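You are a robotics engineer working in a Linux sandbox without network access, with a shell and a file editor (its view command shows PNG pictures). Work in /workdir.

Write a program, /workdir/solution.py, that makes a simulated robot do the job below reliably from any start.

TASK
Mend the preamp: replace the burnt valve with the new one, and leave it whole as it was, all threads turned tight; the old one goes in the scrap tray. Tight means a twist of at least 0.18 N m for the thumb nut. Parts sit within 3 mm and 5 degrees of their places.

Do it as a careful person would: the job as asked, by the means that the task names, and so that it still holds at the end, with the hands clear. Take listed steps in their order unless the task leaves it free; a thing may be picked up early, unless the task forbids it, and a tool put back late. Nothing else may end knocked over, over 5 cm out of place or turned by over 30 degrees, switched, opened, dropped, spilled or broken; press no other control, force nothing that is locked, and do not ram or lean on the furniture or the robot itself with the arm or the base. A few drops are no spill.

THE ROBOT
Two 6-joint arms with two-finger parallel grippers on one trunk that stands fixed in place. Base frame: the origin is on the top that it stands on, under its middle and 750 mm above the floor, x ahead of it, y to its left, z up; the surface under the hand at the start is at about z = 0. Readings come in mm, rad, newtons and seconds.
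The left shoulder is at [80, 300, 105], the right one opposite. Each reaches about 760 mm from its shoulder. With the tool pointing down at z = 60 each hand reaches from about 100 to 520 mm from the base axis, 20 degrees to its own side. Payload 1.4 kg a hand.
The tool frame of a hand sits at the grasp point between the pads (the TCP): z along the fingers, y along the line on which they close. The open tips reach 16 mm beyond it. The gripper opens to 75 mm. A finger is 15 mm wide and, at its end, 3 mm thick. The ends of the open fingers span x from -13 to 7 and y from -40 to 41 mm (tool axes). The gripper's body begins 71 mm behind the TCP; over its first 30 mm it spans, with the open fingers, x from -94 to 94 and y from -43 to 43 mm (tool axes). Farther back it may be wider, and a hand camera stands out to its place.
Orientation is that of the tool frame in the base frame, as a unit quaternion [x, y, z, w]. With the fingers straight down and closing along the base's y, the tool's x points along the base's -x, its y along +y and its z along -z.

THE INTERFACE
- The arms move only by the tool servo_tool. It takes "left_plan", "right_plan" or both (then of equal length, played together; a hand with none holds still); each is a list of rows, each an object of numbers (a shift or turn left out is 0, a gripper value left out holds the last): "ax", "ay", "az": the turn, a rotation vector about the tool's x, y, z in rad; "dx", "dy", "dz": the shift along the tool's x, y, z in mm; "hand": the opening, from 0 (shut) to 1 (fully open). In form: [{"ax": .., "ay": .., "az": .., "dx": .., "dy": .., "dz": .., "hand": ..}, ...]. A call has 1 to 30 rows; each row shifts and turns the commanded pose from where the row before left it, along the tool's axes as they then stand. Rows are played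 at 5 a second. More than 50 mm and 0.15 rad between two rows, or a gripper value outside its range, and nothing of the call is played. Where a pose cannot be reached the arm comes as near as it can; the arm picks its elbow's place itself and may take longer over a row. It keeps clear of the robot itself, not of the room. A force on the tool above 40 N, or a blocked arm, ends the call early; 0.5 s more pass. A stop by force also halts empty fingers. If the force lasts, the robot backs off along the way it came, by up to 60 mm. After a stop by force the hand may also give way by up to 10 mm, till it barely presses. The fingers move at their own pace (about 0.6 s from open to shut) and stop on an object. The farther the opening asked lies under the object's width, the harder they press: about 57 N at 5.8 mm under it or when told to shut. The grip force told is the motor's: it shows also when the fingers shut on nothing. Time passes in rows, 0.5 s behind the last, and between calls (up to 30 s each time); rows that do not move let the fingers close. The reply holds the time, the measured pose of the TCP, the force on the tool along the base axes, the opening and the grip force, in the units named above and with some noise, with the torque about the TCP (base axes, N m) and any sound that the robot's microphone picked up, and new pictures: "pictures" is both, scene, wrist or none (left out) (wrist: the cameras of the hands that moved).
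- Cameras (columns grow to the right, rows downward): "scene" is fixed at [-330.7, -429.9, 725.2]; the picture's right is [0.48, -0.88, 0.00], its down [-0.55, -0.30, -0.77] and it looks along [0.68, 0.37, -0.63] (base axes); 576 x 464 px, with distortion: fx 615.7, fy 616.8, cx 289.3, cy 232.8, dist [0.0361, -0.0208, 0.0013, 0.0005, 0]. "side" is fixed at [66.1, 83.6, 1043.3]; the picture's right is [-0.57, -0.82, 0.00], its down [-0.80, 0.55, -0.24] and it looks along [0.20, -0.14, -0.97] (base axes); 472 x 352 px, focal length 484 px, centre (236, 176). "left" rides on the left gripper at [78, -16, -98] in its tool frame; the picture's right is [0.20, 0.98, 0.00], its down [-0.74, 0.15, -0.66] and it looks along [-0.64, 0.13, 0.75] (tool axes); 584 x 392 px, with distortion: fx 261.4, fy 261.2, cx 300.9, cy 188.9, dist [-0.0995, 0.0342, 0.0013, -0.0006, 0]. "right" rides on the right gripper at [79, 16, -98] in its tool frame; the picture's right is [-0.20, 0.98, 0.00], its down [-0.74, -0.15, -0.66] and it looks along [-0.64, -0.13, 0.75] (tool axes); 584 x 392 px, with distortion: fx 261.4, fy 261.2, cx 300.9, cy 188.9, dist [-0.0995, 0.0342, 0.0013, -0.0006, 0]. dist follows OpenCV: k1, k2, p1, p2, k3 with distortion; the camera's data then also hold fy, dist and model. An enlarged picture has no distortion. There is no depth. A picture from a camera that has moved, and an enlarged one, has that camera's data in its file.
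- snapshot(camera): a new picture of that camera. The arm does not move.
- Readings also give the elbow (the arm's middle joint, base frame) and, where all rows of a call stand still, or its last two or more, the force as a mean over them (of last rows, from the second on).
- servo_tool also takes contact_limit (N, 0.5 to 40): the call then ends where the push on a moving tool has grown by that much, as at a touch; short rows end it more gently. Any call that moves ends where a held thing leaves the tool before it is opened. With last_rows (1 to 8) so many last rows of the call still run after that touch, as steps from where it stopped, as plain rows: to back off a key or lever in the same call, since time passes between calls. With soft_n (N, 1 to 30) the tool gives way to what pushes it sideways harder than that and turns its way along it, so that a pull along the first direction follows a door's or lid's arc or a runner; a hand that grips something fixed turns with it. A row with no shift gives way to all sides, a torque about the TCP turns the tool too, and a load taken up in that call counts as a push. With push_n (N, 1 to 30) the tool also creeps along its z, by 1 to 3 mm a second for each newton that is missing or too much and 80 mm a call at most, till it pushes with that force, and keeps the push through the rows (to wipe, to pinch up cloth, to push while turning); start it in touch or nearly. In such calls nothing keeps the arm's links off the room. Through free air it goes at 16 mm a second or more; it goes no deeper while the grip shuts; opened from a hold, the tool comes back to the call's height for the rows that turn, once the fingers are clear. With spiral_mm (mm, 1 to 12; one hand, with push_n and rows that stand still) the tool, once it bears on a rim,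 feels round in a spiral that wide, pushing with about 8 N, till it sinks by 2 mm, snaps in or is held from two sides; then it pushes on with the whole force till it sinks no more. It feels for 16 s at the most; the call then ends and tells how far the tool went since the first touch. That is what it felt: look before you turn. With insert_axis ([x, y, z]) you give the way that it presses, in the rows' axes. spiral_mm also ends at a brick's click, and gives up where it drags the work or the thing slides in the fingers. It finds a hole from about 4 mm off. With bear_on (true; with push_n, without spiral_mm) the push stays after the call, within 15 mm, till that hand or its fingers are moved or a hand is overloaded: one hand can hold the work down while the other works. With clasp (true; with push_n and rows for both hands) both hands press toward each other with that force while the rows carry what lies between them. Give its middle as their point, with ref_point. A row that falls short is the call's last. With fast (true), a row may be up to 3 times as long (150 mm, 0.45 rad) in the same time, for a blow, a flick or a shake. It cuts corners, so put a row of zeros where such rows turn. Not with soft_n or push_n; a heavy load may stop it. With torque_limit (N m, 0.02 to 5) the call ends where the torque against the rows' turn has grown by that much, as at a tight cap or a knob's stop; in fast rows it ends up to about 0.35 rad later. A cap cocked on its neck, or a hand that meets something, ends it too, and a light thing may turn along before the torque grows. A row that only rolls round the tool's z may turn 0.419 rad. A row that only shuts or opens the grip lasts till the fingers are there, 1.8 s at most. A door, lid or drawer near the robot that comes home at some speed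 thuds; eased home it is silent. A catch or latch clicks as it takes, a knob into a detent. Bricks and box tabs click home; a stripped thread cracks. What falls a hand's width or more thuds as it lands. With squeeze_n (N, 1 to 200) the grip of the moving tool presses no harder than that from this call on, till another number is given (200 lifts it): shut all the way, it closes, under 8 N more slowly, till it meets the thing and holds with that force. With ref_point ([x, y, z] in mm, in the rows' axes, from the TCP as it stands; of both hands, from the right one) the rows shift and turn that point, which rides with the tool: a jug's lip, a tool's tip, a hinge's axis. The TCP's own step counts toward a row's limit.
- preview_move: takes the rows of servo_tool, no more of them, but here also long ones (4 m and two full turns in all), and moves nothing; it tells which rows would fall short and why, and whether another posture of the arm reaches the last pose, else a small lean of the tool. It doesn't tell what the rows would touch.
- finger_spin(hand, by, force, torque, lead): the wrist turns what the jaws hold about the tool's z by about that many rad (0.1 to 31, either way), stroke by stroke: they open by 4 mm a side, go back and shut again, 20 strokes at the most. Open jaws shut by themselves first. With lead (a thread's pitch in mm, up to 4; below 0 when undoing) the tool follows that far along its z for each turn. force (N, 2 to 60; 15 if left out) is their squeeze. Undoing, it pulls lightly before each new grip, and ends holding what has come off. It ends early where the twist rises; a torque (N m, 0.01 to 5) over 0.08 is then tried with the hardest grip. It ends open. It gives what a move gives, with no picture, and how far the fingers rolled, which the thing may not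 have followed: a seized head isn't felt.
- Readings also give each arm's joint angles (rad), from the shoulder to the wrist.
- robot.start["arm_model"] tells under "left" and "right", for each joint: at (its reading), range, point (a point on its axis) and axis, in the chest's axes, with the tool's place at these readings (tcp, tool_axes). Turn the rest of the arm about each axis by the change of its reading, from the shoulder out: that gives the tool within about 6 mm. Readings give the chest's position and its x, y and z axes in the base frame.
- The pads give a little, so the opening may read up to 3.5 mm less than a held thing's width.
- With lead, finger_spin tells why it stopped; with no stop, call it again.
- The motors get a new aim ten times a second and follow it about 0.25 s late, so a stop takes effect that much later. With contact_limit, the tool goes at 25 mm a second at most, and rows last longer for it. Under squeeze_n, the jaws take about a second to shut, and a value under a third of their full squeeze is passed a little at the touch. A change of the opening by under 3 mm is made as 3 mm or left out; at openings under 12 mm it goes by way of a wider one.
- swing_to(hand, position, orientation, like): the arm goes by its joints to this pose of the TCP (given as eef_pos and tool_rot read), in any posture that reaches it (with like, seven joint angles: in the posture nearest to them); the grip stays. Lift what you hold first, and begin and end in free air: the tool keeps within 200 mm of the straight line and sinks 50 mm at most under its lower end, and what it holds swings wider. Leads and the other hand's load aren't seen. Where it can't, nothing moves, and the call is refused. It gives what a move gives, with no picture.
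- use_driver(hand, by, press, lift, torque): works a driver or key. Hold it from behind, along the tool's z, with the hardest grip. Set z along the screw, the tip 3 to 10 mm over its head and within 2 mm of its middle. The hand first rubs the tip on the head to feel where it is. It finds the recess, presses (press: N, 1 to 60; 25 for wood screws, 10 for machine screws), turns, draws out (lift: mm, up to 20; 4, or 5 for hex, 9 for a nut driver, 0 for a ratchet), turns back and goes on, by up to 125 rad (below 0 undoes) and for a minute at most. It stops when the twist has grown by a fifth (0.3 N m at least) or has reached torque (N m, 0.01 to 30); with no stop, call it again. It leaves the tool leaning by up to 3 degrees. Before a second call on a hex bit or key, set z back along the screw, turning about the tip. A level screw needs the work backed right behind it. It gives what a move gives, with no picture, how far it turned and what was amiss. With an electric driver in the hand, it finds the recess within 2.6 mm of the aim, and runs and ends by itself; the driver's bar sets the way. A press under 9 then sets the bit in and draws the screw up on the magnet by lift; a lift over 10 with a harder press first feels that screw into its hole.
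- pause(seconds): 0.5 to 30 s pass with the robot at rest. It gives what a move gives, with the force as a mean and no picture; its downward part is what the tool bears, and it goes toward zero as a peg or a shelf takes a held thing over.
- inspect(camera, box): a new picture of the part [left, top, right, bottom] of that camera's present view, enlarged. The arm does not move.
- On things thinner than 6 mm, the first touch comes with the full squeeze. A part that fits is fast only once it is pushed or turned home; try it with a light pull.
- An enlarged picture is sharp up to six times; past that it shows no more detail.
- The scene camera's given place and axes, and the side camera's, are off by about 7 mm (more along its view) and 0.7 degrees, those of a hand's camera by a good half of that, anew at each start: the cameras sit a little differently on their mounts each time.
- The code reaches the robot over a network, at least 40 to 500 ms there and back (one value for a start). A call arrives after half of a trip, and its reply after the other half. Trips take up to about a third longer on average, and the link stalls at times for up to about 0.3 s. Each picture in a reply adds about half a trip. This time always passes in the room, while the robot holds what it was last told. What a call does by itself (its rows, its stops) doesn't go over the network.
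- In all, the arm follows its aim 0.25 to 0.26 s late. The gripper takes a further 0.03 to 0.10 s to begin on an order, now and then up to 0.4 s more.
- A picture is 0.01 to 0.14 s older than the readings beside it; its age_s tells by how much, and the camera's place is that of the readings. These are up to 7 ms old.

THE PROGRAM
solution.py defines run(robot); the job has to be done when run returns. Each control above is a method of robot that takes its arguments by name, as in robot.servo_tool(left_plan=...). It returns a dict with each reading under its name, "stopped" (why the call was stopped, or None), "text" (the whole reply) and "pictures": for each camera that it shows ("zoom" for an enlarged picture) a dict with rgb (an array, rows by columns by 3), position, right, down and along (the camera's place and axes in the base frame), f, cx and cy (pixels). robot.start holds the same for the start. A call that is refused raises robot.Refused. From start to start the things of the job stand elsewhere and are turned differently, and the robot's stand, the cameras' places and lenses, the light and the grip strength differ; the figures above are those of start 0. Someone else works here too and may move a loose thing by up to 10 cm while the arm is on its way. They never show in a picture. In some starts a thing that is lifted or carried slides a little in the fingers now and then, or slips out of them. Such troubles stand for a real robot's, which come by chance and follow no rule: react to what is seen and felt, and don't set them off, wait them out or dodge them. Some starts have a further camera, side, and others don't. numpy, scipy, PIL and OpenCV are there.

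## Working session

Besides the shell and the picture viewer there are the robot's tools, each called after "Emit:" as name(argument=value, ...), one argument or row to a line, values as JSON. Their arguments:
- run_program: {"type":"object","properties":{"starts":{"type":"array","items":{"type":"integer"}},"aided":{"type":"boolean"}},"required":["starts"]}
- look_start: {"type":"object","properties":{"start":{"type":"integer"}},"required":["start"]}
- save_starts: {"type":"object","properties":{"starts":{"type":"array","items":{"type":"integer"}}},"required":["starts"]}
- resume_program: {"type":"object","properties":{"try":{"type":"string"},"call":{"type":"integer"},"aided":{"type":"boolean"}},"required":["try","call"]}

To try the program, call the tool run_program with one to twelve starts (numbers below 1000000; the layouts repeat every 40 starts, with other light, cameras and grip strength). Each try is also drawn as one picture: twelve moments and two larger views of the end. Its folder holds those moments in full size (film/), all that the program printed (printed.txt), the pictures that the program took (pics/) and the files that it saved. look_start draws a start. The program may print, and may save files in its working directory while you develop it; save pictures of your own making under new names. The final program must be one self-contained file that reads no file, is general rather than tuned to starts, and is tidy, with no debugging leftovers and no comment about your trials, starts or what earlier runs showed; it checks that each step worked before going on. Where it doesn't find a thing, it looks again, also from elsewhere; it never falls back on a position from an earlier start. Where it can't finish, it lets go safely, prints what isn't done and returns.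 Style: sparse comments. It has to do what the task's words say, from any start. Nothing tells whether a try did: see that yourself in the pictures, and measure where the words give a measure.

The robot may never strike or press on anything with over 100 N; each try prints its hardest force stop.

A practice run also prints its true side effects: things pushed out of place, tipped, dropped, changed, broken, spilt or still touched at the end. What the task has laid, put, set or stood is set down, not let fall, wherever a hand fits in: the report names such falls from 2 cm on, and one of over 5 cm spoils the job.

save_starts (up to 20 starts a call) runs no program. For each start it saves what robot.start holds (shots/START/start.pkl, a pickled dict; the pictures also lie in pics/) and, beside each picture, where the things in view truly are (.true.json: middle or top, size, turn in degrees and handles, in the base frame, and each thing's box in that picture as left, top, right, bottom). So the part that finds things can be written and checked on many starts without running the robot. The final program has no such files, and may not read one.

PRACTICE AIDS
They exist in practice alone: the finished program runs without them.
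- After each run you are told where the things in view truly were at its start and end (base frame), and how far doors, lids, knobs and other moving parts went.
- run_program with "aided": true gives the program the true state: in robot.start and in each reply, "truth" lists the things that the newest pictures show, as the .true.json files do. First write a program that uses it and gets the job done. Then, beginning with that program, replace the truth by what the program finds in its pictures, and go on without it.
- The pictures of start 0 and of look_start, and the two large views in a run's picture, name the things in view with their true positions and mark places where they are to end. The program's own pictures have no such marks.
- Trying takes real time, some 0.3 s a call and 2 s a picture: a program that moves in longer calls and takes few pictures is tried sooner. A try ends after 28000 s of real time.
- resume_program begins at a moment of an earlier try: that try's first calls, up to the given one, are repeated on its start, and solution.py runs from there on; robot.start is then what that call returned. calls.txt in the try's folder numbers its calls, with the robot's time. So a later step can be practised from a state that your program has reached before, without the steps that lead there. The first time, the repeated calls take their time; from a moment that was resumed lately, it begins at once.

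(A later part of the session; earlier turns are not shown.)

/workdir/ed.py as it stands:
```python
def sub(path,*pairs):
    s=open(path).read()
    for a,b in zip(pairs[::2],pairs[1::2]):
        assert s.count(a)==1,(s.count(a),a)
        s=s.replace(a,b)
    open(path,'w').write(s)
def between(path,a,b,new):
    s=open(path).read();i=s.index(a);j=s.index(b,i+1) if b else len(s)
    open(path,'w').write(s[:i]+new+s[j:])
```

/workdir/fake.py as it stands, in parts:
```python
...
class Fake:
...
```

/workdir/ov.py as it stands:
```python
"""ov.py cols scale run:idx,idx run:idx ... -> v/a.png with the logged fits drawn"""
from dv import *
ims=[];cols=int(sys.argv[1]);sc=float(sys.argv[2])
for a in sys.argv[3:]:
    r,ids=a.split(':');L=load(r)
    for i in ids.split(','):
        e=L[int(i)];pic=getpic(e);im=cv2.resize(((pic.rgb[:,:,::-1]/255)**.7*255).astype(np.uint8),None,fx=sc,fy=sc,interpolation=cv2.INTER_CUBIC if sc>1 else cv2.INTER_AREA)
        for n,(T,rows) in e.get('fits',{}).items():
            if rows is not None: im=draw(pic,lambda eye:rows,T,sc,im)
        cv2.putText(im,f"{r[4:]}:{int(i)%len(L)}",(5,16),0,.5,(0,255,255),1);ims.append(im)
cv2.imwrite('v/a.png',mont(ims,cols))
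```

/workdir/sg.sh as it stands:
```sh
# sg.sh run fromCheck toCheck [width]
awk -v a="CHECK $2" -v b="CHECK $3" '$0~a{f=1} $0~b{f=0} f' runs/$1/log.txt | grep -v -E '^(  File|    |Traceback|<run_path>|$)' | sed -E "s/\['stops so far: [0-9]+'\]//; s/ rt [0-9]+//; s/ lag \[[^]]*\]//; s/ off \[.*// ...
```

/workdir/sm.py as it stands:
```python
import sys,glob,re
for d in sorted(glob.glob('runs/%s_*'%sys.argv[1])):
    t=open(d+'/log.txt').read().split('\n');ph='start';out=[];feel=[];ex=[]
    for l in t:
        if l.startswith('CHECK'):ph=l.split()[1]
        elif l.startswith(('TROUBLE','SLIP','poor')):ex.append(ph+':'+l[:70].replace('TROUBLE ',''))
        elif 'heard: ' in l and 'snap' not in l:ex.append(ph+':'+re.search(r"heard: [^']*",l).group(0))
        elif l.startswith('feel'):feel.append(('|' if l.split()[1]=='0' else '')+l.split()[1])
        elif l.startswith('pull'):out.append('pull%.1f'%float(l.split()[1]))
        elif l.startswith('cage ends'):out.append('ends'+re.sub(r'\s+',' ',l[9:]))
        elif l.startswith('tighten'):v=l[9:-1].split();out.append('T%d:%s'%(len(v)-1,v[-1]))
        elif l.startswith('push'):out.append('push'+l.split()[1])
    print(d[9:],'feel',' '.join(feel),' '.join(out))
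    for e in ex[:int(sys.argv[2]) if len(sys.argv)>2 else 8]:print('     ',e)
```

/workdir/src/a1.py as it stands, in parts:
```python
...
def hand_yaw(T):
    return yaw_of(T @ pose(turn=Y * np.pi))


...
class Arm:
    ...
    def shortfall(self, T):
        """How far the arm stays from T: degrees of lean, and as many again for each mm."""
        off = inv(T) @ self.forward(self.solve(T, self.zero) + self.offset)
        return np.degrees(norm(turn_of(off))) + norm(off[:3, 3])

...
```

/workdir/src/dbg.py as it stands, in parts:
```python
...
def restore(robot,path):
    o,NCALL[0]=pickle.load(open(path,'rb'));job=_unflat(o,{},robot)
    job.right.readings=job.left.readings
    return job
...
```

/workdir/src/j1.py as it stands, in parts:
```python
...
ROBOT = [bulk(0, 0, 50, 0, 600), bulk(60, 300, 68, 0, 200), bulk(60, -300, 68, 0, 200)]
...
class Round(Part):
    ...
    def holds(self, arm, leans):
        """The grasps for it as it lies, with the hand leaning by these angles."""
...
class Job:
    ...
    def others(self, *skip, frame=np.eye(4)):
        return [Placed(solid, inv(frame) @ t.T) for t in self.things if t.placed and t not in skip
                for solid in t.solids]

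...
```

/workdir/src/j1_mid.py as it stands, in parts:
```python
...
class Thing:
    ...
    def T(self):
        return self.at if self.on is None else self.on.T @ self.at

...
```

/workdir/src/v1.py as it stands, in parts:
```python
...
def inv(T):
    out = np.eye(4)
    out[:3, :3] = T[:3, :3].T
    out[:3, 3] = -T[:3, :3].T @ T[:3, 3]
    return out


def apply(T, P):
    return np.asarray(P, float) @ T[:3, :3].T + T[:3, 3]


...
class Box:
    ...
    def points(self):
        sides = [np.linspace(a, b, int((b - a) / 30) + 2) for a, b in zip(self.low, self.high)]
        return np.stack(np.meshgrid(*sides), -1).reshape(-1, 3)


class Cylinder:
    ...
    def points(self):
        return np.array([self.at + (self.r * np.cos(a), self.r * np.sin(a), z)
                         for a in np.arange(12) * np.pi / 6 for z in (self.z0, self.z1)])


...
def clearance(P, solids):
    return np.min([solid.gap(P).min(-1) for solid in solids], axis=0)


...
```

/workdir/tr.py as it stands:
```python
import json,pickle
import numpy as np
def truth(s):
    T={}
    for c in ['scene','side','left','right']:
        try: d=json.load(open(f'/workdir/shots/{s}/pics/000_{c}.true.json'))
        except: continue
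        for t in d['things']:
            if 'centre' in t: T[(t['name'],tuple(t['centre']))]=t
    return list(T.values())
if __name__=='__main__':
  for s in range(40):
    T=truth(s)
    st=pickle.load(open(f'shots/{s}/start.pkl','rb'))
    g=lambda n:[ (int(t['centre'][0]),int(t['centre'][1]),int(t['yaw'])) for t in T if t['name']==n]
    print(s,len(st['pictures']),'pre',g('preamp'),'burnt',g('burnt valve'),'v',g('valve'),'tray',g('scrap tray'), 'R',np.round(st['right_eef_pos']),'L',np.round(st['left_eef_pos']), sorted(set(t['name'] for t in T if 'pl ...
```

Emit:
run_program(
  starts=[250,263,111,103,116,107],
  aided=true,
)

```text
start 250: the program ran to its end; ended at 992 s after 460 calls; force stops 0; side effects: none; picture: runs/032_start250/film.png
truly, at the start (base frame, mm): preamp middle [251.0, -191.0, 64.0], turned -74.0 degrees; valve cage middle [240.0, -152.0, 75.0], turned -74.0 degrees; valve middle [300.0, 160.0, 42.0], turned -102.0 degrees; thumb nut middle [224.0, -94.0, 121.0], turned -74.0 degrees; thumb nut middle [257.0, -211.0, 121.0], turned -74.0 degrees; scrap tray inside top [267.0, -421.0, 4.0], turned -87.0 degrees; green plug middle [452.0, 299.0, 7.0], turned -90.0 degrees; red lead middle [334.0, 279.0, 4.0]; green plug middle [452.0, 259.0, 7.0], turned -90.0 degrees; blue lead middle [334.0, 339.0, 4.0]; yellow lead middle [334.0, 399.0, 4.0]; scrap tray middle [267.0, -421.0, 15.0], turned -87.0 degrees; red plug middle [242.0, 299.0, 7.0], turned -90.0 degrees; blue plug middle [242.0, 319.0, 7.0], turned -90.0 degrees; red plug middle [242.0, 259.0, 7.0], turned -90.0 degrees; green lead middle [545.0, 279.0, 4.0]
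truly, at the end (base frame, mm): preamp middle [251.0, -191.0, 64.0], turned -74.0 degrees; valve cage middle [240.0, -152.0, 75.0], turned -74.0 degrees; valve middle [233.0, -127.0, 73.0], turned -74.0 degrees; valve middle [247.0, -177.0, 73.0], turned -73.0 degrees; thumb nut middle [224.0, -94.0, 121.0], turned -66.0 degrees; thumb nut middle [257.0, -211.0, 121.0], turned -70.0 degrees; burnt valve middle [271.0, -422.0, 19.0], turned -71.0 degrees; scrap tray inside top [267.0, -421.0, 4.0], turned -87.0 degrees; blue plug middle [242.0, 359.0, 7.0], turned -90.0 degrees; blue plug middle [242.0, 319.0, 7.0], turned -90.0 degrees; yellow plug middle [242.0, 379.0, 7.0], turned -90.0 degrees; red plug middle [242.0, 299.0, 7.0], turned -90.0 degrees; yellow plug middle [242.0, 419.0, 7.0], turned -90.0 degrees; red plug middle [242.0, 259.0, 7.0], turned -90.0 degrees; scrap tray middle [267.0, -421.0, 15.0], turned -87.0 degrees; blue lead middle [334.0, 339.0, 4.0]
The preamp is mended.

start 263: the program ran to its end; ended at 835 s after 367 calls; force stops 0; side effects: none; picture: runs/032_start263/film.png
truly, at the start (base frame, mm): preamp middle [237.0, -142.0, 64.0], turned -94.0 degrees; valve cage middle [240.0, -102.0, 75.0], turned -94.0 degrees; valve middle [241.0, -76.0, 73.0], turned -94.0 degrees; valve middle [280.0, 189.0, 42.0], turned -113.0 degrees; thumb nut middle [244.0, -41.0, 121.0], turned -94.0 degrees; thumb nut middle [236.0, -163.0, 121.0], turned -94.0 degrees; burnt valve middle [238.0, -128.0, 73.0], turned -94.0 degrees; scrap tray inside top [284.0, -363.0, 4.0], turned -82.0 degrees; green plug middle [452.0, 309.0, 7.0], turned -90.0 degrees; red lead middle [334.0, 329.0, 4.0]; green plug middle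 [452.0, 349.0, 7.0], turned -90.0 degrees; blue lead middle [334.0, 389.0, 4.0]; scrap tray middle [284.0, -363.0, 15.0], turned -82.0 degrees; red plug middle [242.0, 309.0, 7.0], turned -90.0 degrees; valve holder middle [280.0, 189.0, 10.0], turned -113.0 degrees; red plug middle [242.0, 349.0, 7.0], turned -90.0 degrees
truly, at the end (base frame, mm): preamp middle [237.0, -142.0, 64.0], turned -94.0 degrees; valve cage middle [241.0, -101.0, 75.0], turned -94.0 degrees; valve middle [241.0, -76.0, 73.0], turned -94.0 degrees; valve middle [238.0, -128.0, 73.0], turned -93.0 degrees; thumb nut middle [207.0, 5.0, 8.0], turned 111.0 degrees; thumb nut middle [103.0, -107.0, 8.0], turned -154.0 degrees; burnt valve middle [290.0, -362.0, 19.0], turned 83.0 degrees; scrap tray inside top [284.0, -363.0, 4.0], turned -82.0 degrees; red plug middle [242.0, 349.0, 7.0], turned -90.0 degrees; blue plug middle [242.0, 369.0, 7.0], turned -90.0 degrees; red plug middle [242.0, 309.0, 7.0], turned -90.0 degrees; scrap tray middle [284.0, -363.0, 15.0], turned -82.0 degrees; red lead middle [334.0, 329.0, 4.0]; blue plug middle [242.0, 409.0, 7.0], turned -90.0 degrees; blue lead middle [334.0, 389.0, 4.0]; yellow plug middle [242.0, 429.0, 7.0], turned -90.0 degrees
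Stopped, because the thumb nut is not where it was. Not done: tightening the second nut; tightening the first nut.

start 111: the program ran to its end; ended at 922 s after 444 calls; force stops 0; side effects: none; picture: runs/032_start111/film.png
truly, at the start (base frame, mm): preamp middle [259.0, -146.0, 64.0], turned -76.0 degrees; valve cage middle [249.0, -107.0, 75.0], turned -76.0 degrees; valve middle [319.0, 218.0, 42.0], turned -92.0 degrees; thumb nut middle [235.0, -47.0, 121.0], turned -76.0 degrees; thumb nut middle [264.0, -166.0, 121.0], turned -76.0 degrees; scrap tray inside top [280.0, -374.0, 4.0], turned -91.0 degrees; green plug middle [452.0, 309.0, 7.0], turned -90.0 degrees; red lead middle [334.0, 329.0, 4.0]; green plug middle [452.0, 349.0, 7.0], turned -90.0 degrees; valve holder middle [319.0, 218.0, 10.0], turned -92.0 degrees; blue lead middle [334.0, 389.0, 4.0]; scrap tray middle [280.0, -374.0, 15.0], turned -91.0 degrees; red plug middle [242.0, 309.0, 7.0], turned -90.0 degrees; green lead middle [545.0, 329.0, 4.0]; red plug middle [242.0, 349.0, 7.0], turned -90.0 degrees; blue plug middle [242.0, 369.0, 7.0], turned -90.0 degrees
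truly, at the end (base frame, mm): preamp middle [259.0, -146.0, 64.0], turned -76.0 degrees; valve cage middle [250.0, -107.0, 75.0], turned -76.0 degrees; valve middle [243.0, -81.0, 73.0], turned -76.0 degrees; valve middle [255.0, -132.0, 73.0], turned -76.0 degrees; thumb nut middle [235.0, -47.0, 121.0], turned -75.0 degrees; thumb nut middle [264.0, -166.0, 121.0], turned -81.0 degrees; burnt valve middle [284.0, -382.0, 19.0], turned -81.0 degrees; scrap tray inside top [280.0, -374.0, 4.0], turned -91.0 degrees; red plug middle [242.0, 349.0, 7.0], turned -90.0 degrees; blue plug middle [242.0, 369.0, 7.0], turned -90.0 degrees; scrap tray middle [280.0, -374.0, 15.0], turned -91.0 degrees; red plug middle [242.0, 309.0, 7.0], turned -90.0 degrees; red lead middle [334.0, 329.0, 4.0]; blue plug middle [242.0, 409.0, 7.0], turned -90.0 degrees; blue lead middle [334.0, 389.0, 4.0]; yellow plug middle [242.0, 429.0, 7.0], turned -90.0 degrees
The preamp is mended.

start 103: the program ran to its end; ended at 845 s after 427 calls; force stops 0; side effects: none; picture: runs/032_start103/film.png
truly, at the start (base frame, mm): preamp middle [237.0, -142.0, 64.0], turned -94.0 degrees; valve cage middle [240.0, -102.0, 75.0], turned -94.0 degrees; valve middle [241.0, -76.0, 73.0], turned -94.0 degrees; valve middle [280.0, 189.0, 42.0], turned -113.0 degrees; thumb nut middle [244.0, -41.0, 121.0], turned -94.0 degrees; thumb nut middle [236.0, -163.0, 121.0], turned -94.0 degrees; burnt valve middle [238.0, -128.0, 73.0], turned -94.0 degrees; scrap tray inside top [284.0, -363.0, 4.0], turned -82.0 degrees; green plug middle [452.0, 309.0, 7.0], turned -90.0 degrees; red lead middle [334.0, 329.0, 4.0]; green plug middle [452.0, 349.0, 7.0], turned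 -90.0 degrees; blue lead middle [334.0, 389.0, 4.0]; scrap tray middle [284.0, -363.0, 15.0], turned -82.0 degrees; red plug middle [242.0, 309.0, 7.0], turned -90.0 degrees; valve holder middle [280.0, 189.0, 10.0], turned -113.0 degrees; red plug middle [242.0, 349.0, 7.0], turned -90.0 degrees
truly, at the end (base frame, mm): preamp middle [237.0, -142.0, 64.0], turned -94.0 degrees; valve cage middle [240.0, -101.0, 75.0], turned -93.0 degrees; valve middle [241.0, -76.0, 73.0], turned -94.0 degrees; valve middle [238.0, -128.0, 73.0], turned -93.0 degrees; thumb nut middle [243.0, -41.0, 121.0], turned -84.0 degrees; thumb nut middle [236.0, -163.0, 121.0], turned -45.0 degrees; burnt valve middle [289.0, -366.0, 19.0], turned -73.0 degrees; scrap tray inside top [284.0, -363.0, 4.0], turned -82.0 degrees; red plug middle [242.0, 349.0, 7.0], turned -90.0 degrees; blue plug middle [242.0, 369.0, 7.0], turned -90.0 degrees; red plug middle [242.0, 309.0, 7.0], turned -90.0 degrees; scrap tray middle [284.0, -363.0, 15.0], turned -82.0 degrees; blue plug middle [242.0, 409.0, 7.0], turned -90.0 degrees; red lead middle [334.0, 329.0, 4.0]; yellow plug middle [242.0, 429.0, 7.0], turned -90.0 degrees; blue lead middle [334.0, 389.0, 4.0]
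The preamp is mended.

start 116: the program ran to its end; ended at 1024 s after 480 calls; force stops 0; side effects: none; picture: runs/032_start116/film.png
truly, at the start (base frame, mm): preamp middle [245.0, -157.0, 64.0], turned -86.0 degrees; valve cage middle [242.0, -117.0, 75.0], turned -86.0 degrees; valve middle [282.0, 219.0, 42.0], turned -85.0 degrees; thumb nut middle [238.0, -56.0, 121.0], turned -86.0 degrees; thumb nut middle [247.0, -178.0, 121.0], turned -86.0 degrees; scrap tray inside top [300.0, -368.0, 4.0], turned -90.0 degrees; green plug middle [452.0, 309.0, 7.0], turned -90.0 degrees; red lead middle [334.0, 329.0, 4.0]; green plug middle [452.0, 349.0, 7.0], turned -90.0 degrees; blue lead middle [334.0, 389.0, 4.0]; scrap tray middle [300.0, -368.0, 15.0], turned -90.0 degrees; valve holder middle [282.0, 219.0, 10.0], turned -85.0 degrees; red plug middle [242.0, 309.0, 7.0], turned -90.0 degrees; green lead middle [545.0, 329.0, 4.0]; red plug middle [242.0, 349.0, 7.0], turned -90.0 degrees; blue plug middle [242.0, 369.0, 7.0], turned -90.0 degrees
truly, at the end (base frame, mm): preamp middle [245.0, -157.0, 64.0], turned -86.0 degrees; valve cage middle [243.0, -116.0, 75.0], turned -86.0 degrees; valve middle [240.0, -91.0, 73.0], turned -86.0 degrees; valve middle [244.0, -143.0, 73.0], turned -87.0 degrees; thumb nut middle [238.0, -56.0, 121.0], turned -80.0 degrees; thumb nut middle [247.0, -178.0, 121.0], turned -76.0 degrees; burnt valve middle [304.0, -365.0, 19.0], turned 74.0 degrees; scrap tray inside top [300.0, -368.0, 4.0], turned -90.0 degrees; red plug middle [242.0, 349.0, 7.0], turned -90.0 degrees; blue plug middle [242.0, 369.0, 7.0], turned -90.0 degrees; red plug middle [242.0, 309.0, 7.0], turned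 -90.0 degrees; scrap tray middle [300.0, -368.0, 15.0], turned -90.0 degrees; blue plug middle [242.0, 409.0, 7.0], turned -90.0 degrees; red lead middle [334.0, 329.0, 4.0]; yellow plug middle [242.0, 429.0, 7.0], turned -90.0 degrees; blue lead middle [334.0, 389.0, 4.0]
The preamp is mended.

start 107: the program ran to its end; ended at 888 s after 447 calls; force stops 0; side effects: none; picture: runs/032_start107/film.png
truly, at the start (base frame, mm): preamp middle [256.0, -142.0, 64.0], turned -93.0 degrees; valve cage middle [259.0, -102.0, 75.0], turned -93.0 degrees; valve middle [281.0, 239.0, 42.0], turned -78.0 degrees; thumb nut middle [262.0, -41.0, 121.0], turned -93.0 degrees; thumb nut middle [255.0, -163.0, 121.0], turned -93.0 degrees; scrap tray inside top [262.0, -364.0, 4.0], turned -100.0 degrees; green plug middle [452.0, 309.0, 7.0], turned -90.0 degrees; red lead middle [334.0, 329.0, 4.0]; green plug middle [452.0, 349.0, 7.0], turned -90.0 degrees; blue lead middle [334.0, 389.0, 4.0]; valve holder middle [281.0, 239.0, 10.0], turned -78.0 degrees; red plug middle [242.0, 309.0, 7.0], turned -90.0 degrees; green lead middle [545.0, 329.0, 4.0]; scrap tray middle [262.0, -364.0, 15.0], turned -100.0 degrees; red plug middle [242.0, 349.0, 7.0], turned -90.0 degrees; blue plug middle [242.0, 369.0, 7.0], turned -90.0 degrees
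truly, at the end (base frame, mm): preamp middle [256.0, -142.0, 64.0], turned -93.0 degrees; valve cage middle [259.0, -101.0, 75.0], turned -93.0 degrees; valve middle [260.0, -76.0, 73.0], turned -93.0 degrees; valve middle [257.0, -128.0, 73.0], turned -92.0 degrees; thumb nut middle [262.0, -41.0, 121.0], turned -73.0 degrees; thumb nut middle [255.0, -163.0, 121.0], turned -86.0 degrees; burnt valve middle [265.0, -363.0, 19.0], turned 64.0 degrees; scrap tray inside top [262.0, -364.0, 4.0], turned -100.0 degrees; red plug middle [242.0, 349.0, 7.0], turned -90.0 degrees; blue plug middle [242.0, 369.0, 7.0], turned -90.0 degrees; red plug middle [242.0, 309.0, 7.0], turned -90.0 degrees; scrap tray middle [262.0, -364.0, 15.0], turned -100.0 degrees; blue plug middle [242.0, 409.0, 7.0], turned -90.0 degrees; red lead middle [334.0, 329.0, 4.0]; blue lead middle [334.0, 389.0, 4.0]; valve holder middle [280.0, 239.0, 10.0], turned -78.0 degrees
The preamp is mended.
```

```bash
cd /workdir; python3 sm.py 032 12 | cut -c1-150; grep -h "^stud" runs/032_*/log.txt; grep -E "^(spot|see thumb|identify|  TRUTH|TROUBLE|CHECK|SLIP|choose|in hand thumb)" runs/032_start263/log.txt | sed -E "s/\('(scrap tray|valve holder|valve|new valve|burnt valve|preamp|valve cage)'[^)]*\),? ?//g; s/ off \[.*//" | cut -c1-200 | awk '/CHECK caged/{f=1} f'
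```

```text
start103 feel |0 |0 |0 |0 pushTrue ends [0.24 0.12] pull0.6 T3:0.39 pull0.6 T5:0.49
      open:heard: pop
start107 feel |0 |0 |0 |0 pushTrue ends [0.28 0.37] pull-0.3 T5:0.34 pull-0.0 T5:0.39
      open:heard: pop
      caged:Trouble('the thumb nut is not where it was')
start111 feel |0 |0 |0 |0 pushTrue ends [0.69 1.31] pull0.5 T7:0.46 pull0.5 T4:0.41
      open:heard: pop
start116 feel |0 |0 |0 2 |0 pushTrue ends [0.49 0.94] pull0.2 T7:0.43 pull0.5 T9:0.41
      open:heard: pop
start250 feel |0 |0 |0 |0 pushTrue ends [0.49 0.84] pull0.4 T4:0.43 pull0.1 T5:0.42
      open:heard: pop
start263 feel |0 |0 pushTrue ends [0.43 0.33]
      nut1:heard: thud
      nut1:Trouble('a thing slipped out of the fingers')
      nut1:SLIP thumb nut [155.63  42.52 141.01]
      open:heard: pop
      caged:Trouble('the hand cannot get at the thumb nut')
      caged:Trouble('the thumb nut is not where it was')
      caged:Trouble('the right hand is held up by something')
      caged:Trouble('the hand cannot get at the thumb nut')
      caged:Trouble('the hand cannot get at the thumb nut')
      caged:Trouble('the thumb nut is not where it was')
      caged:Trouble('the thumb nut is not where it was')
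stud 75 0.92 12 [ 0.85  0.07 -0.  ]
stud 95 0.92 12 [ 1.12  0.16 -0.  ]
stud 77 1.00 13 [ 1.05 -0.6  -0.  ]
stud 103 1.00 13 [ 1.58  0.25 -0.  ]
stud 76 0.92 12 [ 1.86 -0.3  -0.  ]
stud 98 0.92 12 [ 2.09 -0.02 -0.  ]
stud 78 0.92 12 [ 1.56 -0.08 -0.  ]
stud 100 1.00 13 [ 1.81  0.   -0.  ]
stud 80 1.00 13 [ 1.46  0.18 -0.  ]
stud 102 0.92 12 [ 0.6   0.01 -0.  ]
CHECK caged call 265
choose 32 [13.3]
choose 7 [22.5]
TROUBLE Trouble('the hand cannot get at the thumb nut')
  TRUTH [('thumb nut', [207.0, 5.0, 8.0], 111.0, 180), ('thumb nut', [103.0, -107.0, 8.0], -154.0, 0), ]
identify thumb nut 81 0.00 0 [195.63   6.52  22.2 ] tilt 0 next 
identify thumb nut 82 0.00 0 [207.63 -37.48  59.  ] tilt 0 next 
identify thumb nut 83 0.00 0 [159.63 -85.48  59.  ] tilt 0 next 
identify thumb nut 84 0.00 0 [203.63 -77.48  59.  ] tilt 0 next 
identify thumb nut 85 0.00 0 [163.63 -37.48  59.  ] tilt 0 next 
identify thumb nut 87 0.00 0 [195.63  10.52  22.2 ] tilt 0 next 
identify thumb nut 88 0.00 0 [-24.37  50.52  22.2 ] tilt 0 next 
identify thumb nut 89 0.00 0 [155.63 -61.48  59.  ] tilt 0 next 
identify thumb nut 90 0.00 0 [199.63 -57.48  59.  ] tilt 0 next 
identify thumb nut 91 0.00 0 [187.63 -77.48 136.2 ] tilt 0 next 
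identify thumb nut 93 0.72 64 [192.9    3.06  10.87] tilt 180 next 0.00/0
identify thumb nut 94 0.78 70 [235.52 172.91   7.09] tilt 37 next 
identify thumb nut 95 0.00 0 [255.63 222.52  23.  ] tilt 0 next 
identify thumb nut 96 0.00 0 [211.63 -17.48  59.  ] tilt 0 next 
identify thumb nut 97 0.00 0 [283.63  -1.48  23.  ] tilt 0 next 
identify thumb nut 98 0.73 63 [232.4  170.68   9.29] tilt 37 next 
choose 3 [10.4]
choose 1 [8.8]
see thumb nut left 99 0.34 20 [229.88 165.22   1.31] 65.22 tool in it [-28.89  -0.82  48.53]
TROUBLE Trouble('the thumb nut is not where it was')
  TRUTH [('thumb nut', [207.0, 5.0, 8.0], 111.0, 180), ('thumb nut', [103.0, -107.0, 8.0], -154.0, 0), ]
identify thumb nut 101 0.95 97 [215.14  15.02  10.41] tilt 180 next 0.00/0
choose 62 [7.]
see thumb nut right 102 0.84 47 [193.44   2.21  21.48] 179.99 tool in it [-20.51  16.21 -34.73]
TROUBLE Trouble('the right hand is held up by something')
  TRUTH [('thumb nut', [207.0, 5.0, 8.0], 111.0, 180), ('thumb nut', [103.0, -107.0, 8.0], -154.0, 0), ]
choose 69 [12.1]
choose 1 [23.]
TROUBLE Trouble('the hand cannot get at the thumb nut')
  TRUTH [('thumb nut', [207.0, 5.0, 8.0], 111.0, 180), ('thumb nut', [103.0, -107.0, 8.0], -154.0, 0), ]
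identify thumb nut 104 0.75 65 [196.19   3.65  11.27] tilt 180 next 0.58/53
identify thumb nut 105 0.68 46 [236.01 168.28  13.52] tilt 37 next 
identify thumb nut 106 0.68 54 [280.64 159.03   3.25] tilt 37 next 
identify thumb nut 107 0.00 0 [ 7.63 -1.48 23.  ] tilt 0 next 
identify thumb nut 108 0.00 0 [159.63 -25.48  59.  ] tilt 0 next 
identify thumb nut 109 0.83 84 [193.42   4.22  11.87] tilt 180 next 0.83/62
choose 32 [12.2]
choose 7 [20.3]
TROUBLE Trouble('the hand cannot get at the thumb nut')
  TRUTH [('thumb nut', [207.0, 5.0, 8.0], 111.0, 180), ('thumb nut', [103.0, -107.0, 8.0], -154.0, 0), ]
identify thumb nut 111 0.70 66 [193.96   4.89   9.77] tilt 180 next 0.00/0
identify thumb nut 112 0.00 0 [271.63 150.52  22.2 ] tilt 0 next 
identify thumb nut 113 0.80 59 [234.06 171.65  10.27] tilt 37 next 
identify thumb nut 114 0.00 0 [ 7.63  2.52 23.  ] tilt 0 next 
identify thumb nut 115 0.00 0 [151.63 -21.48  23.  ] tilt 0 next 
identify thumb nut 116 0.67 58 [231.14 146.58  38.84] tilt 37 next 
choose 1 [0.]
see thumb nut right 117 0.42 27 [229.11 140.92  30.85] 70.23 tool in it [-36.72   0.39  50.72]
TROUBLE Trouble('the thumb nut is not where it was')
  TRUTH [('thumb nut', [207.0, 5.0, 8.0], 111.0, 180), ('thumb nut', [103.0, -107.0, 8.0], -154.0, 0), ]
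identify thumb nut 119 0.60 61 [194.03   4.69  10.66] tilt 180 next 0.55/41
identify thumb nut 120 0.74 59 [279.2  161.74   1.36] tilt 37 next 
identify thumb nut 121 0.00 0 [223.63 178.52  23.  ] tilt 0 next 
identify thumb nut 122 0.59 54 [194.54   3.84  13.36] tilt 180 next 0.00/0
identify thumb nut 123 0.63 64 [194.62   4.74  11.16] tilt 180 next 0.48/46
identify thumb nut 124 0.00 0 [279.2  161.74  11.36] tilt 0 next 
identify thumb nut 126 0.66 57 [196.57   3.67  11.16] tilt 180 next 0.55/50
identify thumb nut 127 0.00 0 [-8.37 38.52 22.2 ] tilt 0 next 
identify thumb nut 128 0.73 68 [235.8  182.59  -0.54] tilt 37 next 
identify thumb nut 129 0.00 0 [-56.37  30.52  22.2 ] tilt 0 next 
identify thumb nut 130 0.00 0 [-12.37 -29.48  22.2 ] tilt 0 next 
identify thumb nut 131 0.72 63 [235.28 168.14   9.55] tilt 37 next 
choose 3 [9.]
see thumb nut right 132 0.47 27 [232.69 162.7    1.56] 64.56 tool in it [-34.94  -1.1   46.76]
TROUBLE Trouble('the thumb nut is not where it was')
```

```bash
cd /workdir && python3 ov.py 3 0.9 032_start263:80,93,94,100,101,102,109,113,118; cat t_rec.py | head -60; sed -n 1,60p fake.py
```

```text
from fake import *
import fake,collections
G=fake.__dict__;G['log']=lambda *a:(LOG.append(a) if a[0] in('TROUBLE','holder') else None);G['tru']=lambda *a,**k:0;G['note']=lambda *a:0;G['print']=lambda *a:0
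LOG=[]
def settle(thing):
    T=thing.T;tilt=np.degrees(np.arccos(np.clip(T[2,2],-1,1)));yaw=np.arctan2(T[1,2],T[0,2])
    r=(0 if tilt<28 else 37 if tilt<66 else 90 if tilt<112 else 180) if isinstance(thing,Nut) else 94
    w=apply(T,thing.waist);thing.put(None,pose((w[0],w[1],0))@thing.grounded(pose(turn=Z*yaw)@pose(turn=Y*rad(r))@pose(-thing.waist)));return r
_rel=Job.release;SEQ=[]
def rel(self,arm,thing,on,opening):
    _rel(self,arm,thing,on,opening)
    if on is None and isinstance(thing,Round): SEQ.append(arm.side[0]+str(settle(thing)))
    else: SEQ.append(arm.side[0]+'H')
Job.release=rel;Job.hunt=lambda s,a,t:(setattr(t,'lost',False),True)[1];Job.see=lambda s,a,*x,**k:a.lens;Job.in_hand=lambda *a:0
kind=sys.argv[1];C=collections.Counter()
for seed in range(int(sys.argv[2]),int(sys.argv[3])):
    rng=np.random.default_rng(seed);CMD.clear();job=Job(Fake(seed%40));job.survey();job.withdraw(job.left);job.busy=job.right;SEQ.clear();LOG.clear()
    if kind=='nut':
        th=job.nuts[0];job.nuts[1].put(None,pose((120,-105,0))) if seed%2 else 0
    else:
        th=job.new if kind=='new' else job.valves[0];job.nuts[0].put(None,pose((120,-105,0)));job.nuts[1].put(None,pose((135,-150,0)));job.cage.put(None,pose((180,45,0),Z*rad(11)))
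        if kind=='new': job.valves[0].put(None,pose(job.tray.T[:3,3]+Z*17,Y*1.6))
    ok=job.borne(th);R=th.rests(5)
    while True:
        box={'nut':((60,-260),(360,60)),'new':((120,-220),(400,260)),'old':((120,-450),(400,-50))}[kind]
        tilt=rng.choice([0,37,90,180,180]) if kind=='nut' else 94
        T=pose((*rng.uniform(*box),rng.choice([0,36])))@th.grounded(pose(turn=Z*rng.uniform(0,6.3))@pose(turn=Y*rad(tilt))@pose(-th.waist))
        P=apply(T,th.points);o=job.others(th)
        if clearance(P,o+ROBOT)>-0.5 and (P[:,2].min()<1 or PREAMP[0].gap(apply(inv(job.preamp.T)@T,th.waist)*(1,1,0)+Z*20)<-12): break
    th.put(None,T)
    try:
        if kind=='nut': job.attempt(job.fetch,job.right,th,lambda:job.nut_grasp(th))
        elif kind=='new': job.attempt(job.fetch,job.left,th,job.keyed_grasp)
        else: job.attempt(job.scrap_old)
        res='ok'
    except Stuck as e: res='STUCK '+str(e)
    C[res[:5],len(SEQ)]+=1
    if res!='ok' or len(SEQ)>3 or any(l[0]=='TROUBLE' for l in LOG):
        w=apply(T,th.waist);sys.stdout.write(f"{seed} {w.round()} in pre {apply(inv(job.preamp.T),w).round()} tilt {tilt} dir {np.degrees(np.arctan2(T[1,2],T[0,2])):.0f} {SEQ} {res} {set(l[1][9:-2] for l in LOG if l[0]=='TROUBLE')}\n")
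sys.stdout.write(str(sorted(C.items()))+'\n')
"""kinematic stand-in: perfect arm, blank pictures; for catching slips of the pen"""
import pickle,sys,os
from tr import truth
FK='/tmp/fk%d'%(os.getpid()%7);os.makedirs(FK,exist_ok=True)
src=open('/workdir/solution.py').read();os.chdir(FK)
for f in os.listdir('.'):os.remove(f)
exec(src.replace('- low > 5','- low > 500'))
class Fake:
    class Refused(Exception):pass
    def __init__(s,n): s.start=pickle.load(open(f'/workdir/shots/{n}/start.pkl','rb'));s.n=n
    def snapshot(s,camera,box=None): return dict(pictures={camera:s.start['pictures'][camera]})
    inspect=snapshot
CMD={};ROWS=[0];JOB=[None]
def _call(self,name,**o):
    T=CMD.setdefault(id(self),self.forward(self.q));q=self.q;off=self.offset;self.offset=0*off
    rows=o.get(self.side+'_plan',[]);assert name!='servo_tool' or 0<len(rows)<=30;ROWS[0]+=len(rows)+3
    for r in rows:
        g=lambda ks:np.array([r.get(k,0) for k in ks]);d,a=g(('dx','dy','dz')),g(('ax','ay','az'));p=3 if o.get('fast') else 1
        assert norm(d)<=50*p and norm(a)<=.15*p,(d,a)
        T=T@pose(d,a)
        if 'hand' in r:self.readings[self.side+'_width']=max(r['hand']*75,55 if norm((JOB[0].cage.T@pose(Z*46)-self.tool)[:2,3])<15 else 26)
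    if rows:q=self.aim.copy()
    self.offset=off;CMD[id(self)]=T;qq=self.read('joint angles');qq[self.used]=q;self.readings[self.side+'_joint angles']=qq
    self.readings[self.side+'_ft_torque']=[0,0,3]
    return dict(stopped='torque' if 'torque_limit' in o and not o.get('fast') else None,text='click')
Arm.call=_call;Arm.led=lambda s,p:p
match=lambda pic,o,T0,*a,**k:(o(inv(T0)[:3,3]),Fit(T0,1.,99))[1]
Arm.calibrate=lambda *a:0
Job.seek=Job.seek_round=Round.coloured=lambda *a:True
_stripe=stripe;stripe=lambda *a:(_stripe(*a),np.eye(4))[1]
def _survey(job):
    JOB[0]=job;T=truth(job.right.robot.n)
    for th,name,alt in((job.preamp,'preamp',0),(job.tray,'scrap tray',(300,-380)),(job.holder,'valve holder',(290,190))):
        t=[t for t in T if t['name']==name];th.at=pose(t[0]['centre'][:2]+[0],Z*rad(t[0]['yaw'])) if t else pose((*alt,0),-Z*1.57)
    job.right.move(hand_pose((200,-200,168),rad(20)));job.burnt=int(os.environ.get('B',0))
    print('--',job.right.robot.n,job.preamp.T[:2,3],np.degrees(yaw_of(job.preamp.T)))
Job.survey=_survey
if __name__=='__main__':
    SHOW=os.environ.get('SHOW','spot,choose').split(',')
    log=lambda *a:print(*a) if a[0] in SHOW or str(a[0]).startswith('Trace') else None
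    for n in map(int,sys.argv[1:]):
        t=time.time();ROWS[0]=0;run(Fake(n));print('cpu %.0f s, robot %.0f s'%(time.time()-t,ROWS[0]/5))
```

View /workdir/v/a.png

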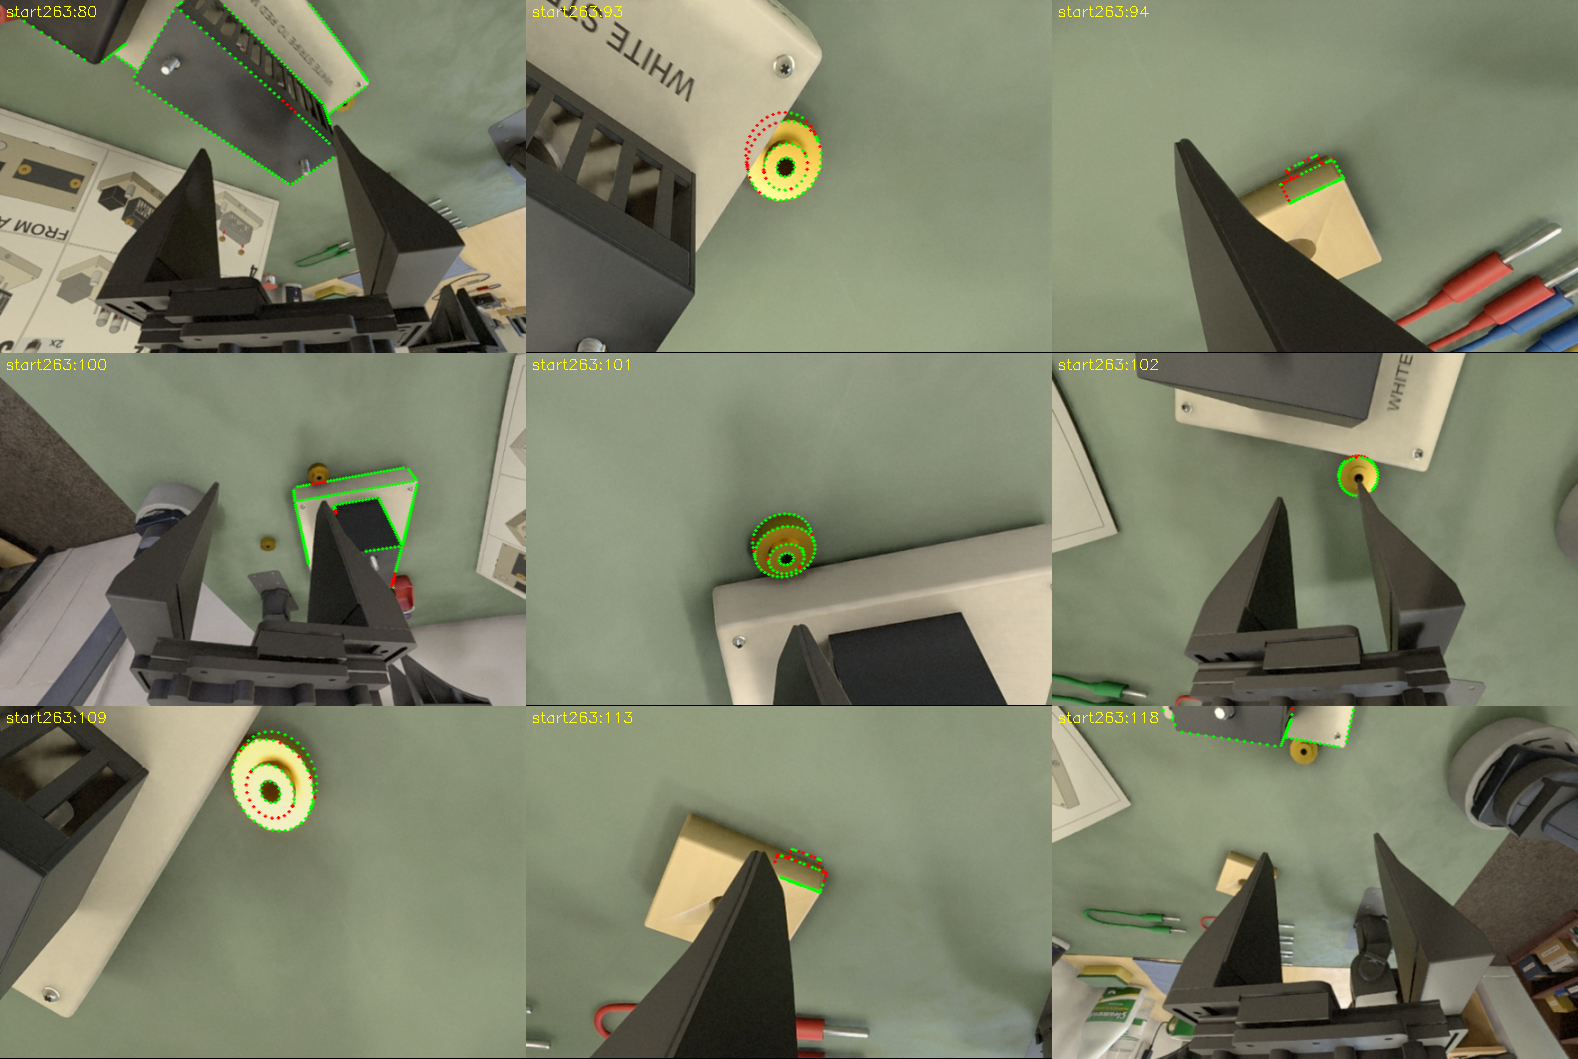

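```bash
cd /workdir && grep -B9 "held up" runs/032_start263/log.txt | sed -E "s/ rt [0-9]+//; s/  +/ /g" | cut -c1-220; cat > t_ch.py <<'EOF'
from fake import *
import fake
G=fake.__dict__;G['log']=lambda *a:0
job=restore(Fake(23),'/workdir/runs/032_start263/ck_caged.pkl')
nut=job.nuts[1];print(job.preamp.T[:3,3],job.holder.T[:3,3],apply(inv(job.preamp.T)@nut.T,nut.waist),nut.T[2,2])
for arm in (job.right,job.left):
    for lean in (0,20,-20,40,-40,55,-55):
        R=[]
        for g in nut.holds(arm,[lean]):
            P=apply(nut.T@g,arm.points(44));P[:,2]=np.maximum(P[:,2],10)
            s,c,r=arm.shortfall(nut.T@g),clearance(P,job.others(nut)),clearance(P,ROBOT)
            R.append((s+max(0,9-c,8-r/2),s,c,r,np.degrees(hand_yaw(nut.T@g))))
        print(arm.side,lean,np.array(min(R)).round(1))
EOF
python3 t_ch.py
```

```text
miss 3.0
travel right [214.37 17.29 57.41] height 157 gap 21
 304 right=24 t 674.5 [213.9 18.4 56.2] F [0.7 1.5 0.7] T [-0.05 0.01 0.02] w 43.7 0.1 lag [-0.3 0.2 1. -0.5 -0.3 0.3] 
miss 1.7
see thumb nut right 102 0.84 47 [193.44 2.21 21.48] 179.99 tool in it [-20.51 16.21 -34.73] off [-0. -0.07 1.22 1.95 0.85 -1.28]
 306 right=1 t 676.9 [193.8 5.6 54.4] F [0.8 3.4 0.9] T [-0.03 -0.03 0. ] w 43.7 0.0 lag [ 0.4 -1.2 0.6 0.2 -0.4 0.2] 
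miss 4.4
 307 right=5 t 678.8 [192.7 6.7 50. ] F [-0.8 7.8 17.5] T [-0.25 0.39 -0.12] w 43.5 0.1 lag [-0.5 3.1 3.4 -4.7 -1.7 0.1] 
miss 29.3
TROUBLE Trouble('the right hand is held up by something')
[ 224.42 -142.28    0.  ] [285.79 193.24  -0.  ] [-144.13  -37.54   10.81] -1.0
right 0 [ 23.7   0.  -14.7  61.5  50.9]
right 20 [ 19.2   0.  -10.2  37.2 -39.1]
right -20 [ 12.8   0.   -3.8  72.7 110.9]
right 40 [ 18.4   0.   -9.4   4.3 -24.1]
right -40 [ 17.9   0.   -8.9  51.3 125.9]
right 55 [16.6  0.2 -7.4 -1.9 20.9]
right -55 [ 26.5  15.7  -1.8  50.4 125.9]
left 0 [ 20.6   0.  -11.6  66.9  54.7]
left 20 [ 10.4   0.   -1.4  82.8 -95.3]
left -20 [15.1  0.  -6.1 77.1 54.7]
left 40 [  4.6   0.    4.4  86.3 -95.3]
left -40 [13.3  1.7 -2.6 98.1 69.7]
left 55 [   7.2    0.     1.8  108.4 -110.3]
left -55 [ 10.2   0.   -1.2 120.7  54.7]
```

```bash
cd /workdir && python3 - <<'EOF'
from ed import sub
sub('t_rec.py',"        if clearance(P,o+ROBOT)>-0.5 and","        if os.environ.get('NEAR') and clearance(P+Z*2,o)>18: continue\n        if clearance(P,o+ROBOT)>-0.5 and")
sub('t_rec.py',"'nut':((60,-260),(360,60))","'nut':((60,-240),(340,60))")
sub('t_rec.py',"rng.choice([0,36])))","rng.choice([0,0,0,36]) if os.environ.get('NEAR') else rng.choice([0,36])))")
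EOF
(NEAR=1 timeout 560 python3 t_rec.py nut 0 40 > /tmp/a0.txt 2>&1 & NEAR=1 timeout 560 python3 t_rec.py nut 40 80 > /tmp/a1.txt 2>&1; wait); cat /tmp/a0.txt /tmp/a1.txt | cut -c1-170
```

```text
3 [  92. -123.    5.] in pre [   3. -192.    5.] tilt 180 dir -173 ['r180', 'r90', 'r37', 'r0'] ok set()
4 [324. -40.  12.] in pre [-149.  -21.   12.] tilt 37 dir 48 [] STUCK the hand cannot get at the thumb nut {'the hand cannot get at the thumb nut'}
8 [ 232. -163.   48.] in pre [  8. -43.  48.] tilt 37 dir 162 [] STUCK the hand cannot get at the thumb nut {'the hand cannot get at the thumb nut'}
10 [ 130. -125.   13.] in pre [-97. -98.  13.] tilt 90 dir -126 [] STUCK the hand cannot get at the thumb nut {'the hand cannot get at the thumb nut'}
11 [ 137. -199.   13.] in pre [ 82. -95.  13.] tilt 90 dir -76 [] STUCK the hand cannot get at the thumb nut {'the hand cannot get at the thumb nut'}
15 [125. -80.  12.] in pre [ -22. -181.   12.] tilt 37 dir -19 [] STUCK the hand cannot get at the thumb nut {'the hand cannot get at the thumb nut'}
16 [ 217. -109.   13.] in pre [-20. -92.  13.] tilt 90 dir -125 [] STUCK the hand cannot get at the thumb nut {'the hand cannot get at the thumb nut'}
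17 [ 124. -215.    5.] in pre [ 77. -95.   5.] tilt 180 dir 90 [] STUCK the hand cannot get at the thumb nut {'the hand cannot get at the thumb nut'}
19 [ 319. -158.   13.] in pre [-2. 87. 13.] tilt 90 dir 22 [] STUCK the hand cannot get at the thumb nut {'the hand cannot get at the thumb nut'}
25 [ 173. -184.   12.] in pre [ 43. -95.  12.] tilt 37 dir -100 [] STUCK the hand cannot get at the thumb nut {'the hand cannot get at the thumb nut'}
30 [ 180. -212.   10.] in pre [ 95. -91.  10.] tilt 0 dir 0 [] STUCK the hand cannot get at the thumb nut {'the hand cannot get at the thumb nut'}
34 [ 134. -205.    5.] in pre [ 88. -92.   5.] tilt 180 dir 80 [] STUCK the hand cannot get at the thumb nut {'the hand cannot get at the thumb nut'}
36 [ 137. -120.    5.] in pre [ -44. -105.    5.] tilt 180 dir 153 ['r180', 'r90', 'r37', 'r0'] ok set()
38 [130. -24.  12.] in pre [-120.  -94.   12.] tilt 37 dir -131 [] STUCK the hand cannot get at the thumb nut {'the hand cannot get at the thumb nut'}
[(('STUCK', 0), 12), (('ok', 0), 5), (('ok', 1), 6), (('ok', 2), 11), (('ok', 3), 4), (('ok', 4), 2)]
40 [277.  -1.   5.] in pre [-146.   20.    5.] tilt 180 dir 62 [] STUCK the hand cannot get at the thumb nut {'the hand cannot get at the thumb nut'}
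41 [ 275. -202.   41.] in pre [49. 22. 41.] tilt 180 dir -61 [] STUCK the hand cannot get at the thumb nut {'the hand cannot get at the thumb nut'}
42 [ 193. -172.   13.] in pre [  39. -103.   13.] tilt 90 dir -118 [] STUCK the hand cannot get at the thumb nut {'the hand cannot get at the thumb nut'}
44 [ 185. -238.   12.] in pre [ 81. -97.  12.] tilt 37 dir 64 [] STUCK the hand cannot get at the thumb nut {'the hand cannot get at the thumb nut'}
45 [208. -11.   5.] in pre [-147.  -11.    5.] tilt 180 dir -67 [] STUCK the hand cannot get at the thumb nut {'the hand cannot get at the thumb nut'}
48 [177. -49.  13.] in pre [-108.  -94.   13.] tilt 90 dir -68 [] STUCK the hand cannot get at the thumb nut {'the hand cannot get at the thumb nut'}
50 [ 129. -105.   13.] in pre [-116.  -94.   13.] tilt 90 dir 120 [] STUCK the hand cannot get at the thumb nut {'the hand cannot get at the thumb nut'}
52 [263.   6.  10.] in pre [-145.  -39.   10.] tilt 0 dir 0 [] STUCK the hand cannot get at the thumb nut {'the hand cannot get at the thumb nut'}
54 [ 205. -216.   12.] in pre [ 52. -99.  12.] tilt 37 dir -152 [] STUCK the hand cannot get at the thumb nut {'the hand cannot get at the thumb nut'}
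56 [ 215. -119.   12.] in pre [-10. -93.  12.] tilt 37 dir 81 [] STUCK the hand cannot get at the thumb nut {'the hand cannot get at the thumb nut'}
66 [314.  -2.   5.] in pre [-147.  -12.    5.] tilt 180 dir -169 [] STUCK the hand cannot get at the thumb nut {'the hand cannot get at the thumb nut'}
70 [ 188. -178.    5.] in pre [ 60. -90.   5.] tilt 180 dir 1 [] STUCK the hand cannot get at the thumb nut {'the hand cannot get at the thumb nut'}
71 [208. -12.   5.] in pre [-143.  -17.    5.] tilt 180 dir -131 [] STUCK the hand cannot get at the thumb nut {'the hand cannot get at the thumb nut'}
72 [ 202. -206.   10.] in pre [ 63. -97.  10.] tilt 0 dir 0 [] STUCK the hand cannot get at the thumb nut {'the hand cannot get at the thumb nut'}
73 [ 263. -216.   41.] in pre [ 65. -38.  41.] tilt 180 dir 37 [] STUCK the hand cannot get at the thumb nut {'there is no room for the right hand', 'the hand cannot get 
76 [146. -71.   5.] in pre [-92. -92.   5.] tilt 180 dir -11 [] STUCK the hand cannot get at the thumb nut {'the hand cannot get at the thumb nut'}
79 [ 95. -97.   5.] in pre [ -64. -187.    5.] tilt 180 dir 135 ['r180', 'r90', 'r37', 'r0'] ok set()
[(('STUCK', 0), 16), (('ok', 0), 6), (('ok', 1), 5), (('ok', 2), 8), (('ok', 3), 4), (('ok', 4), 1)]
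```

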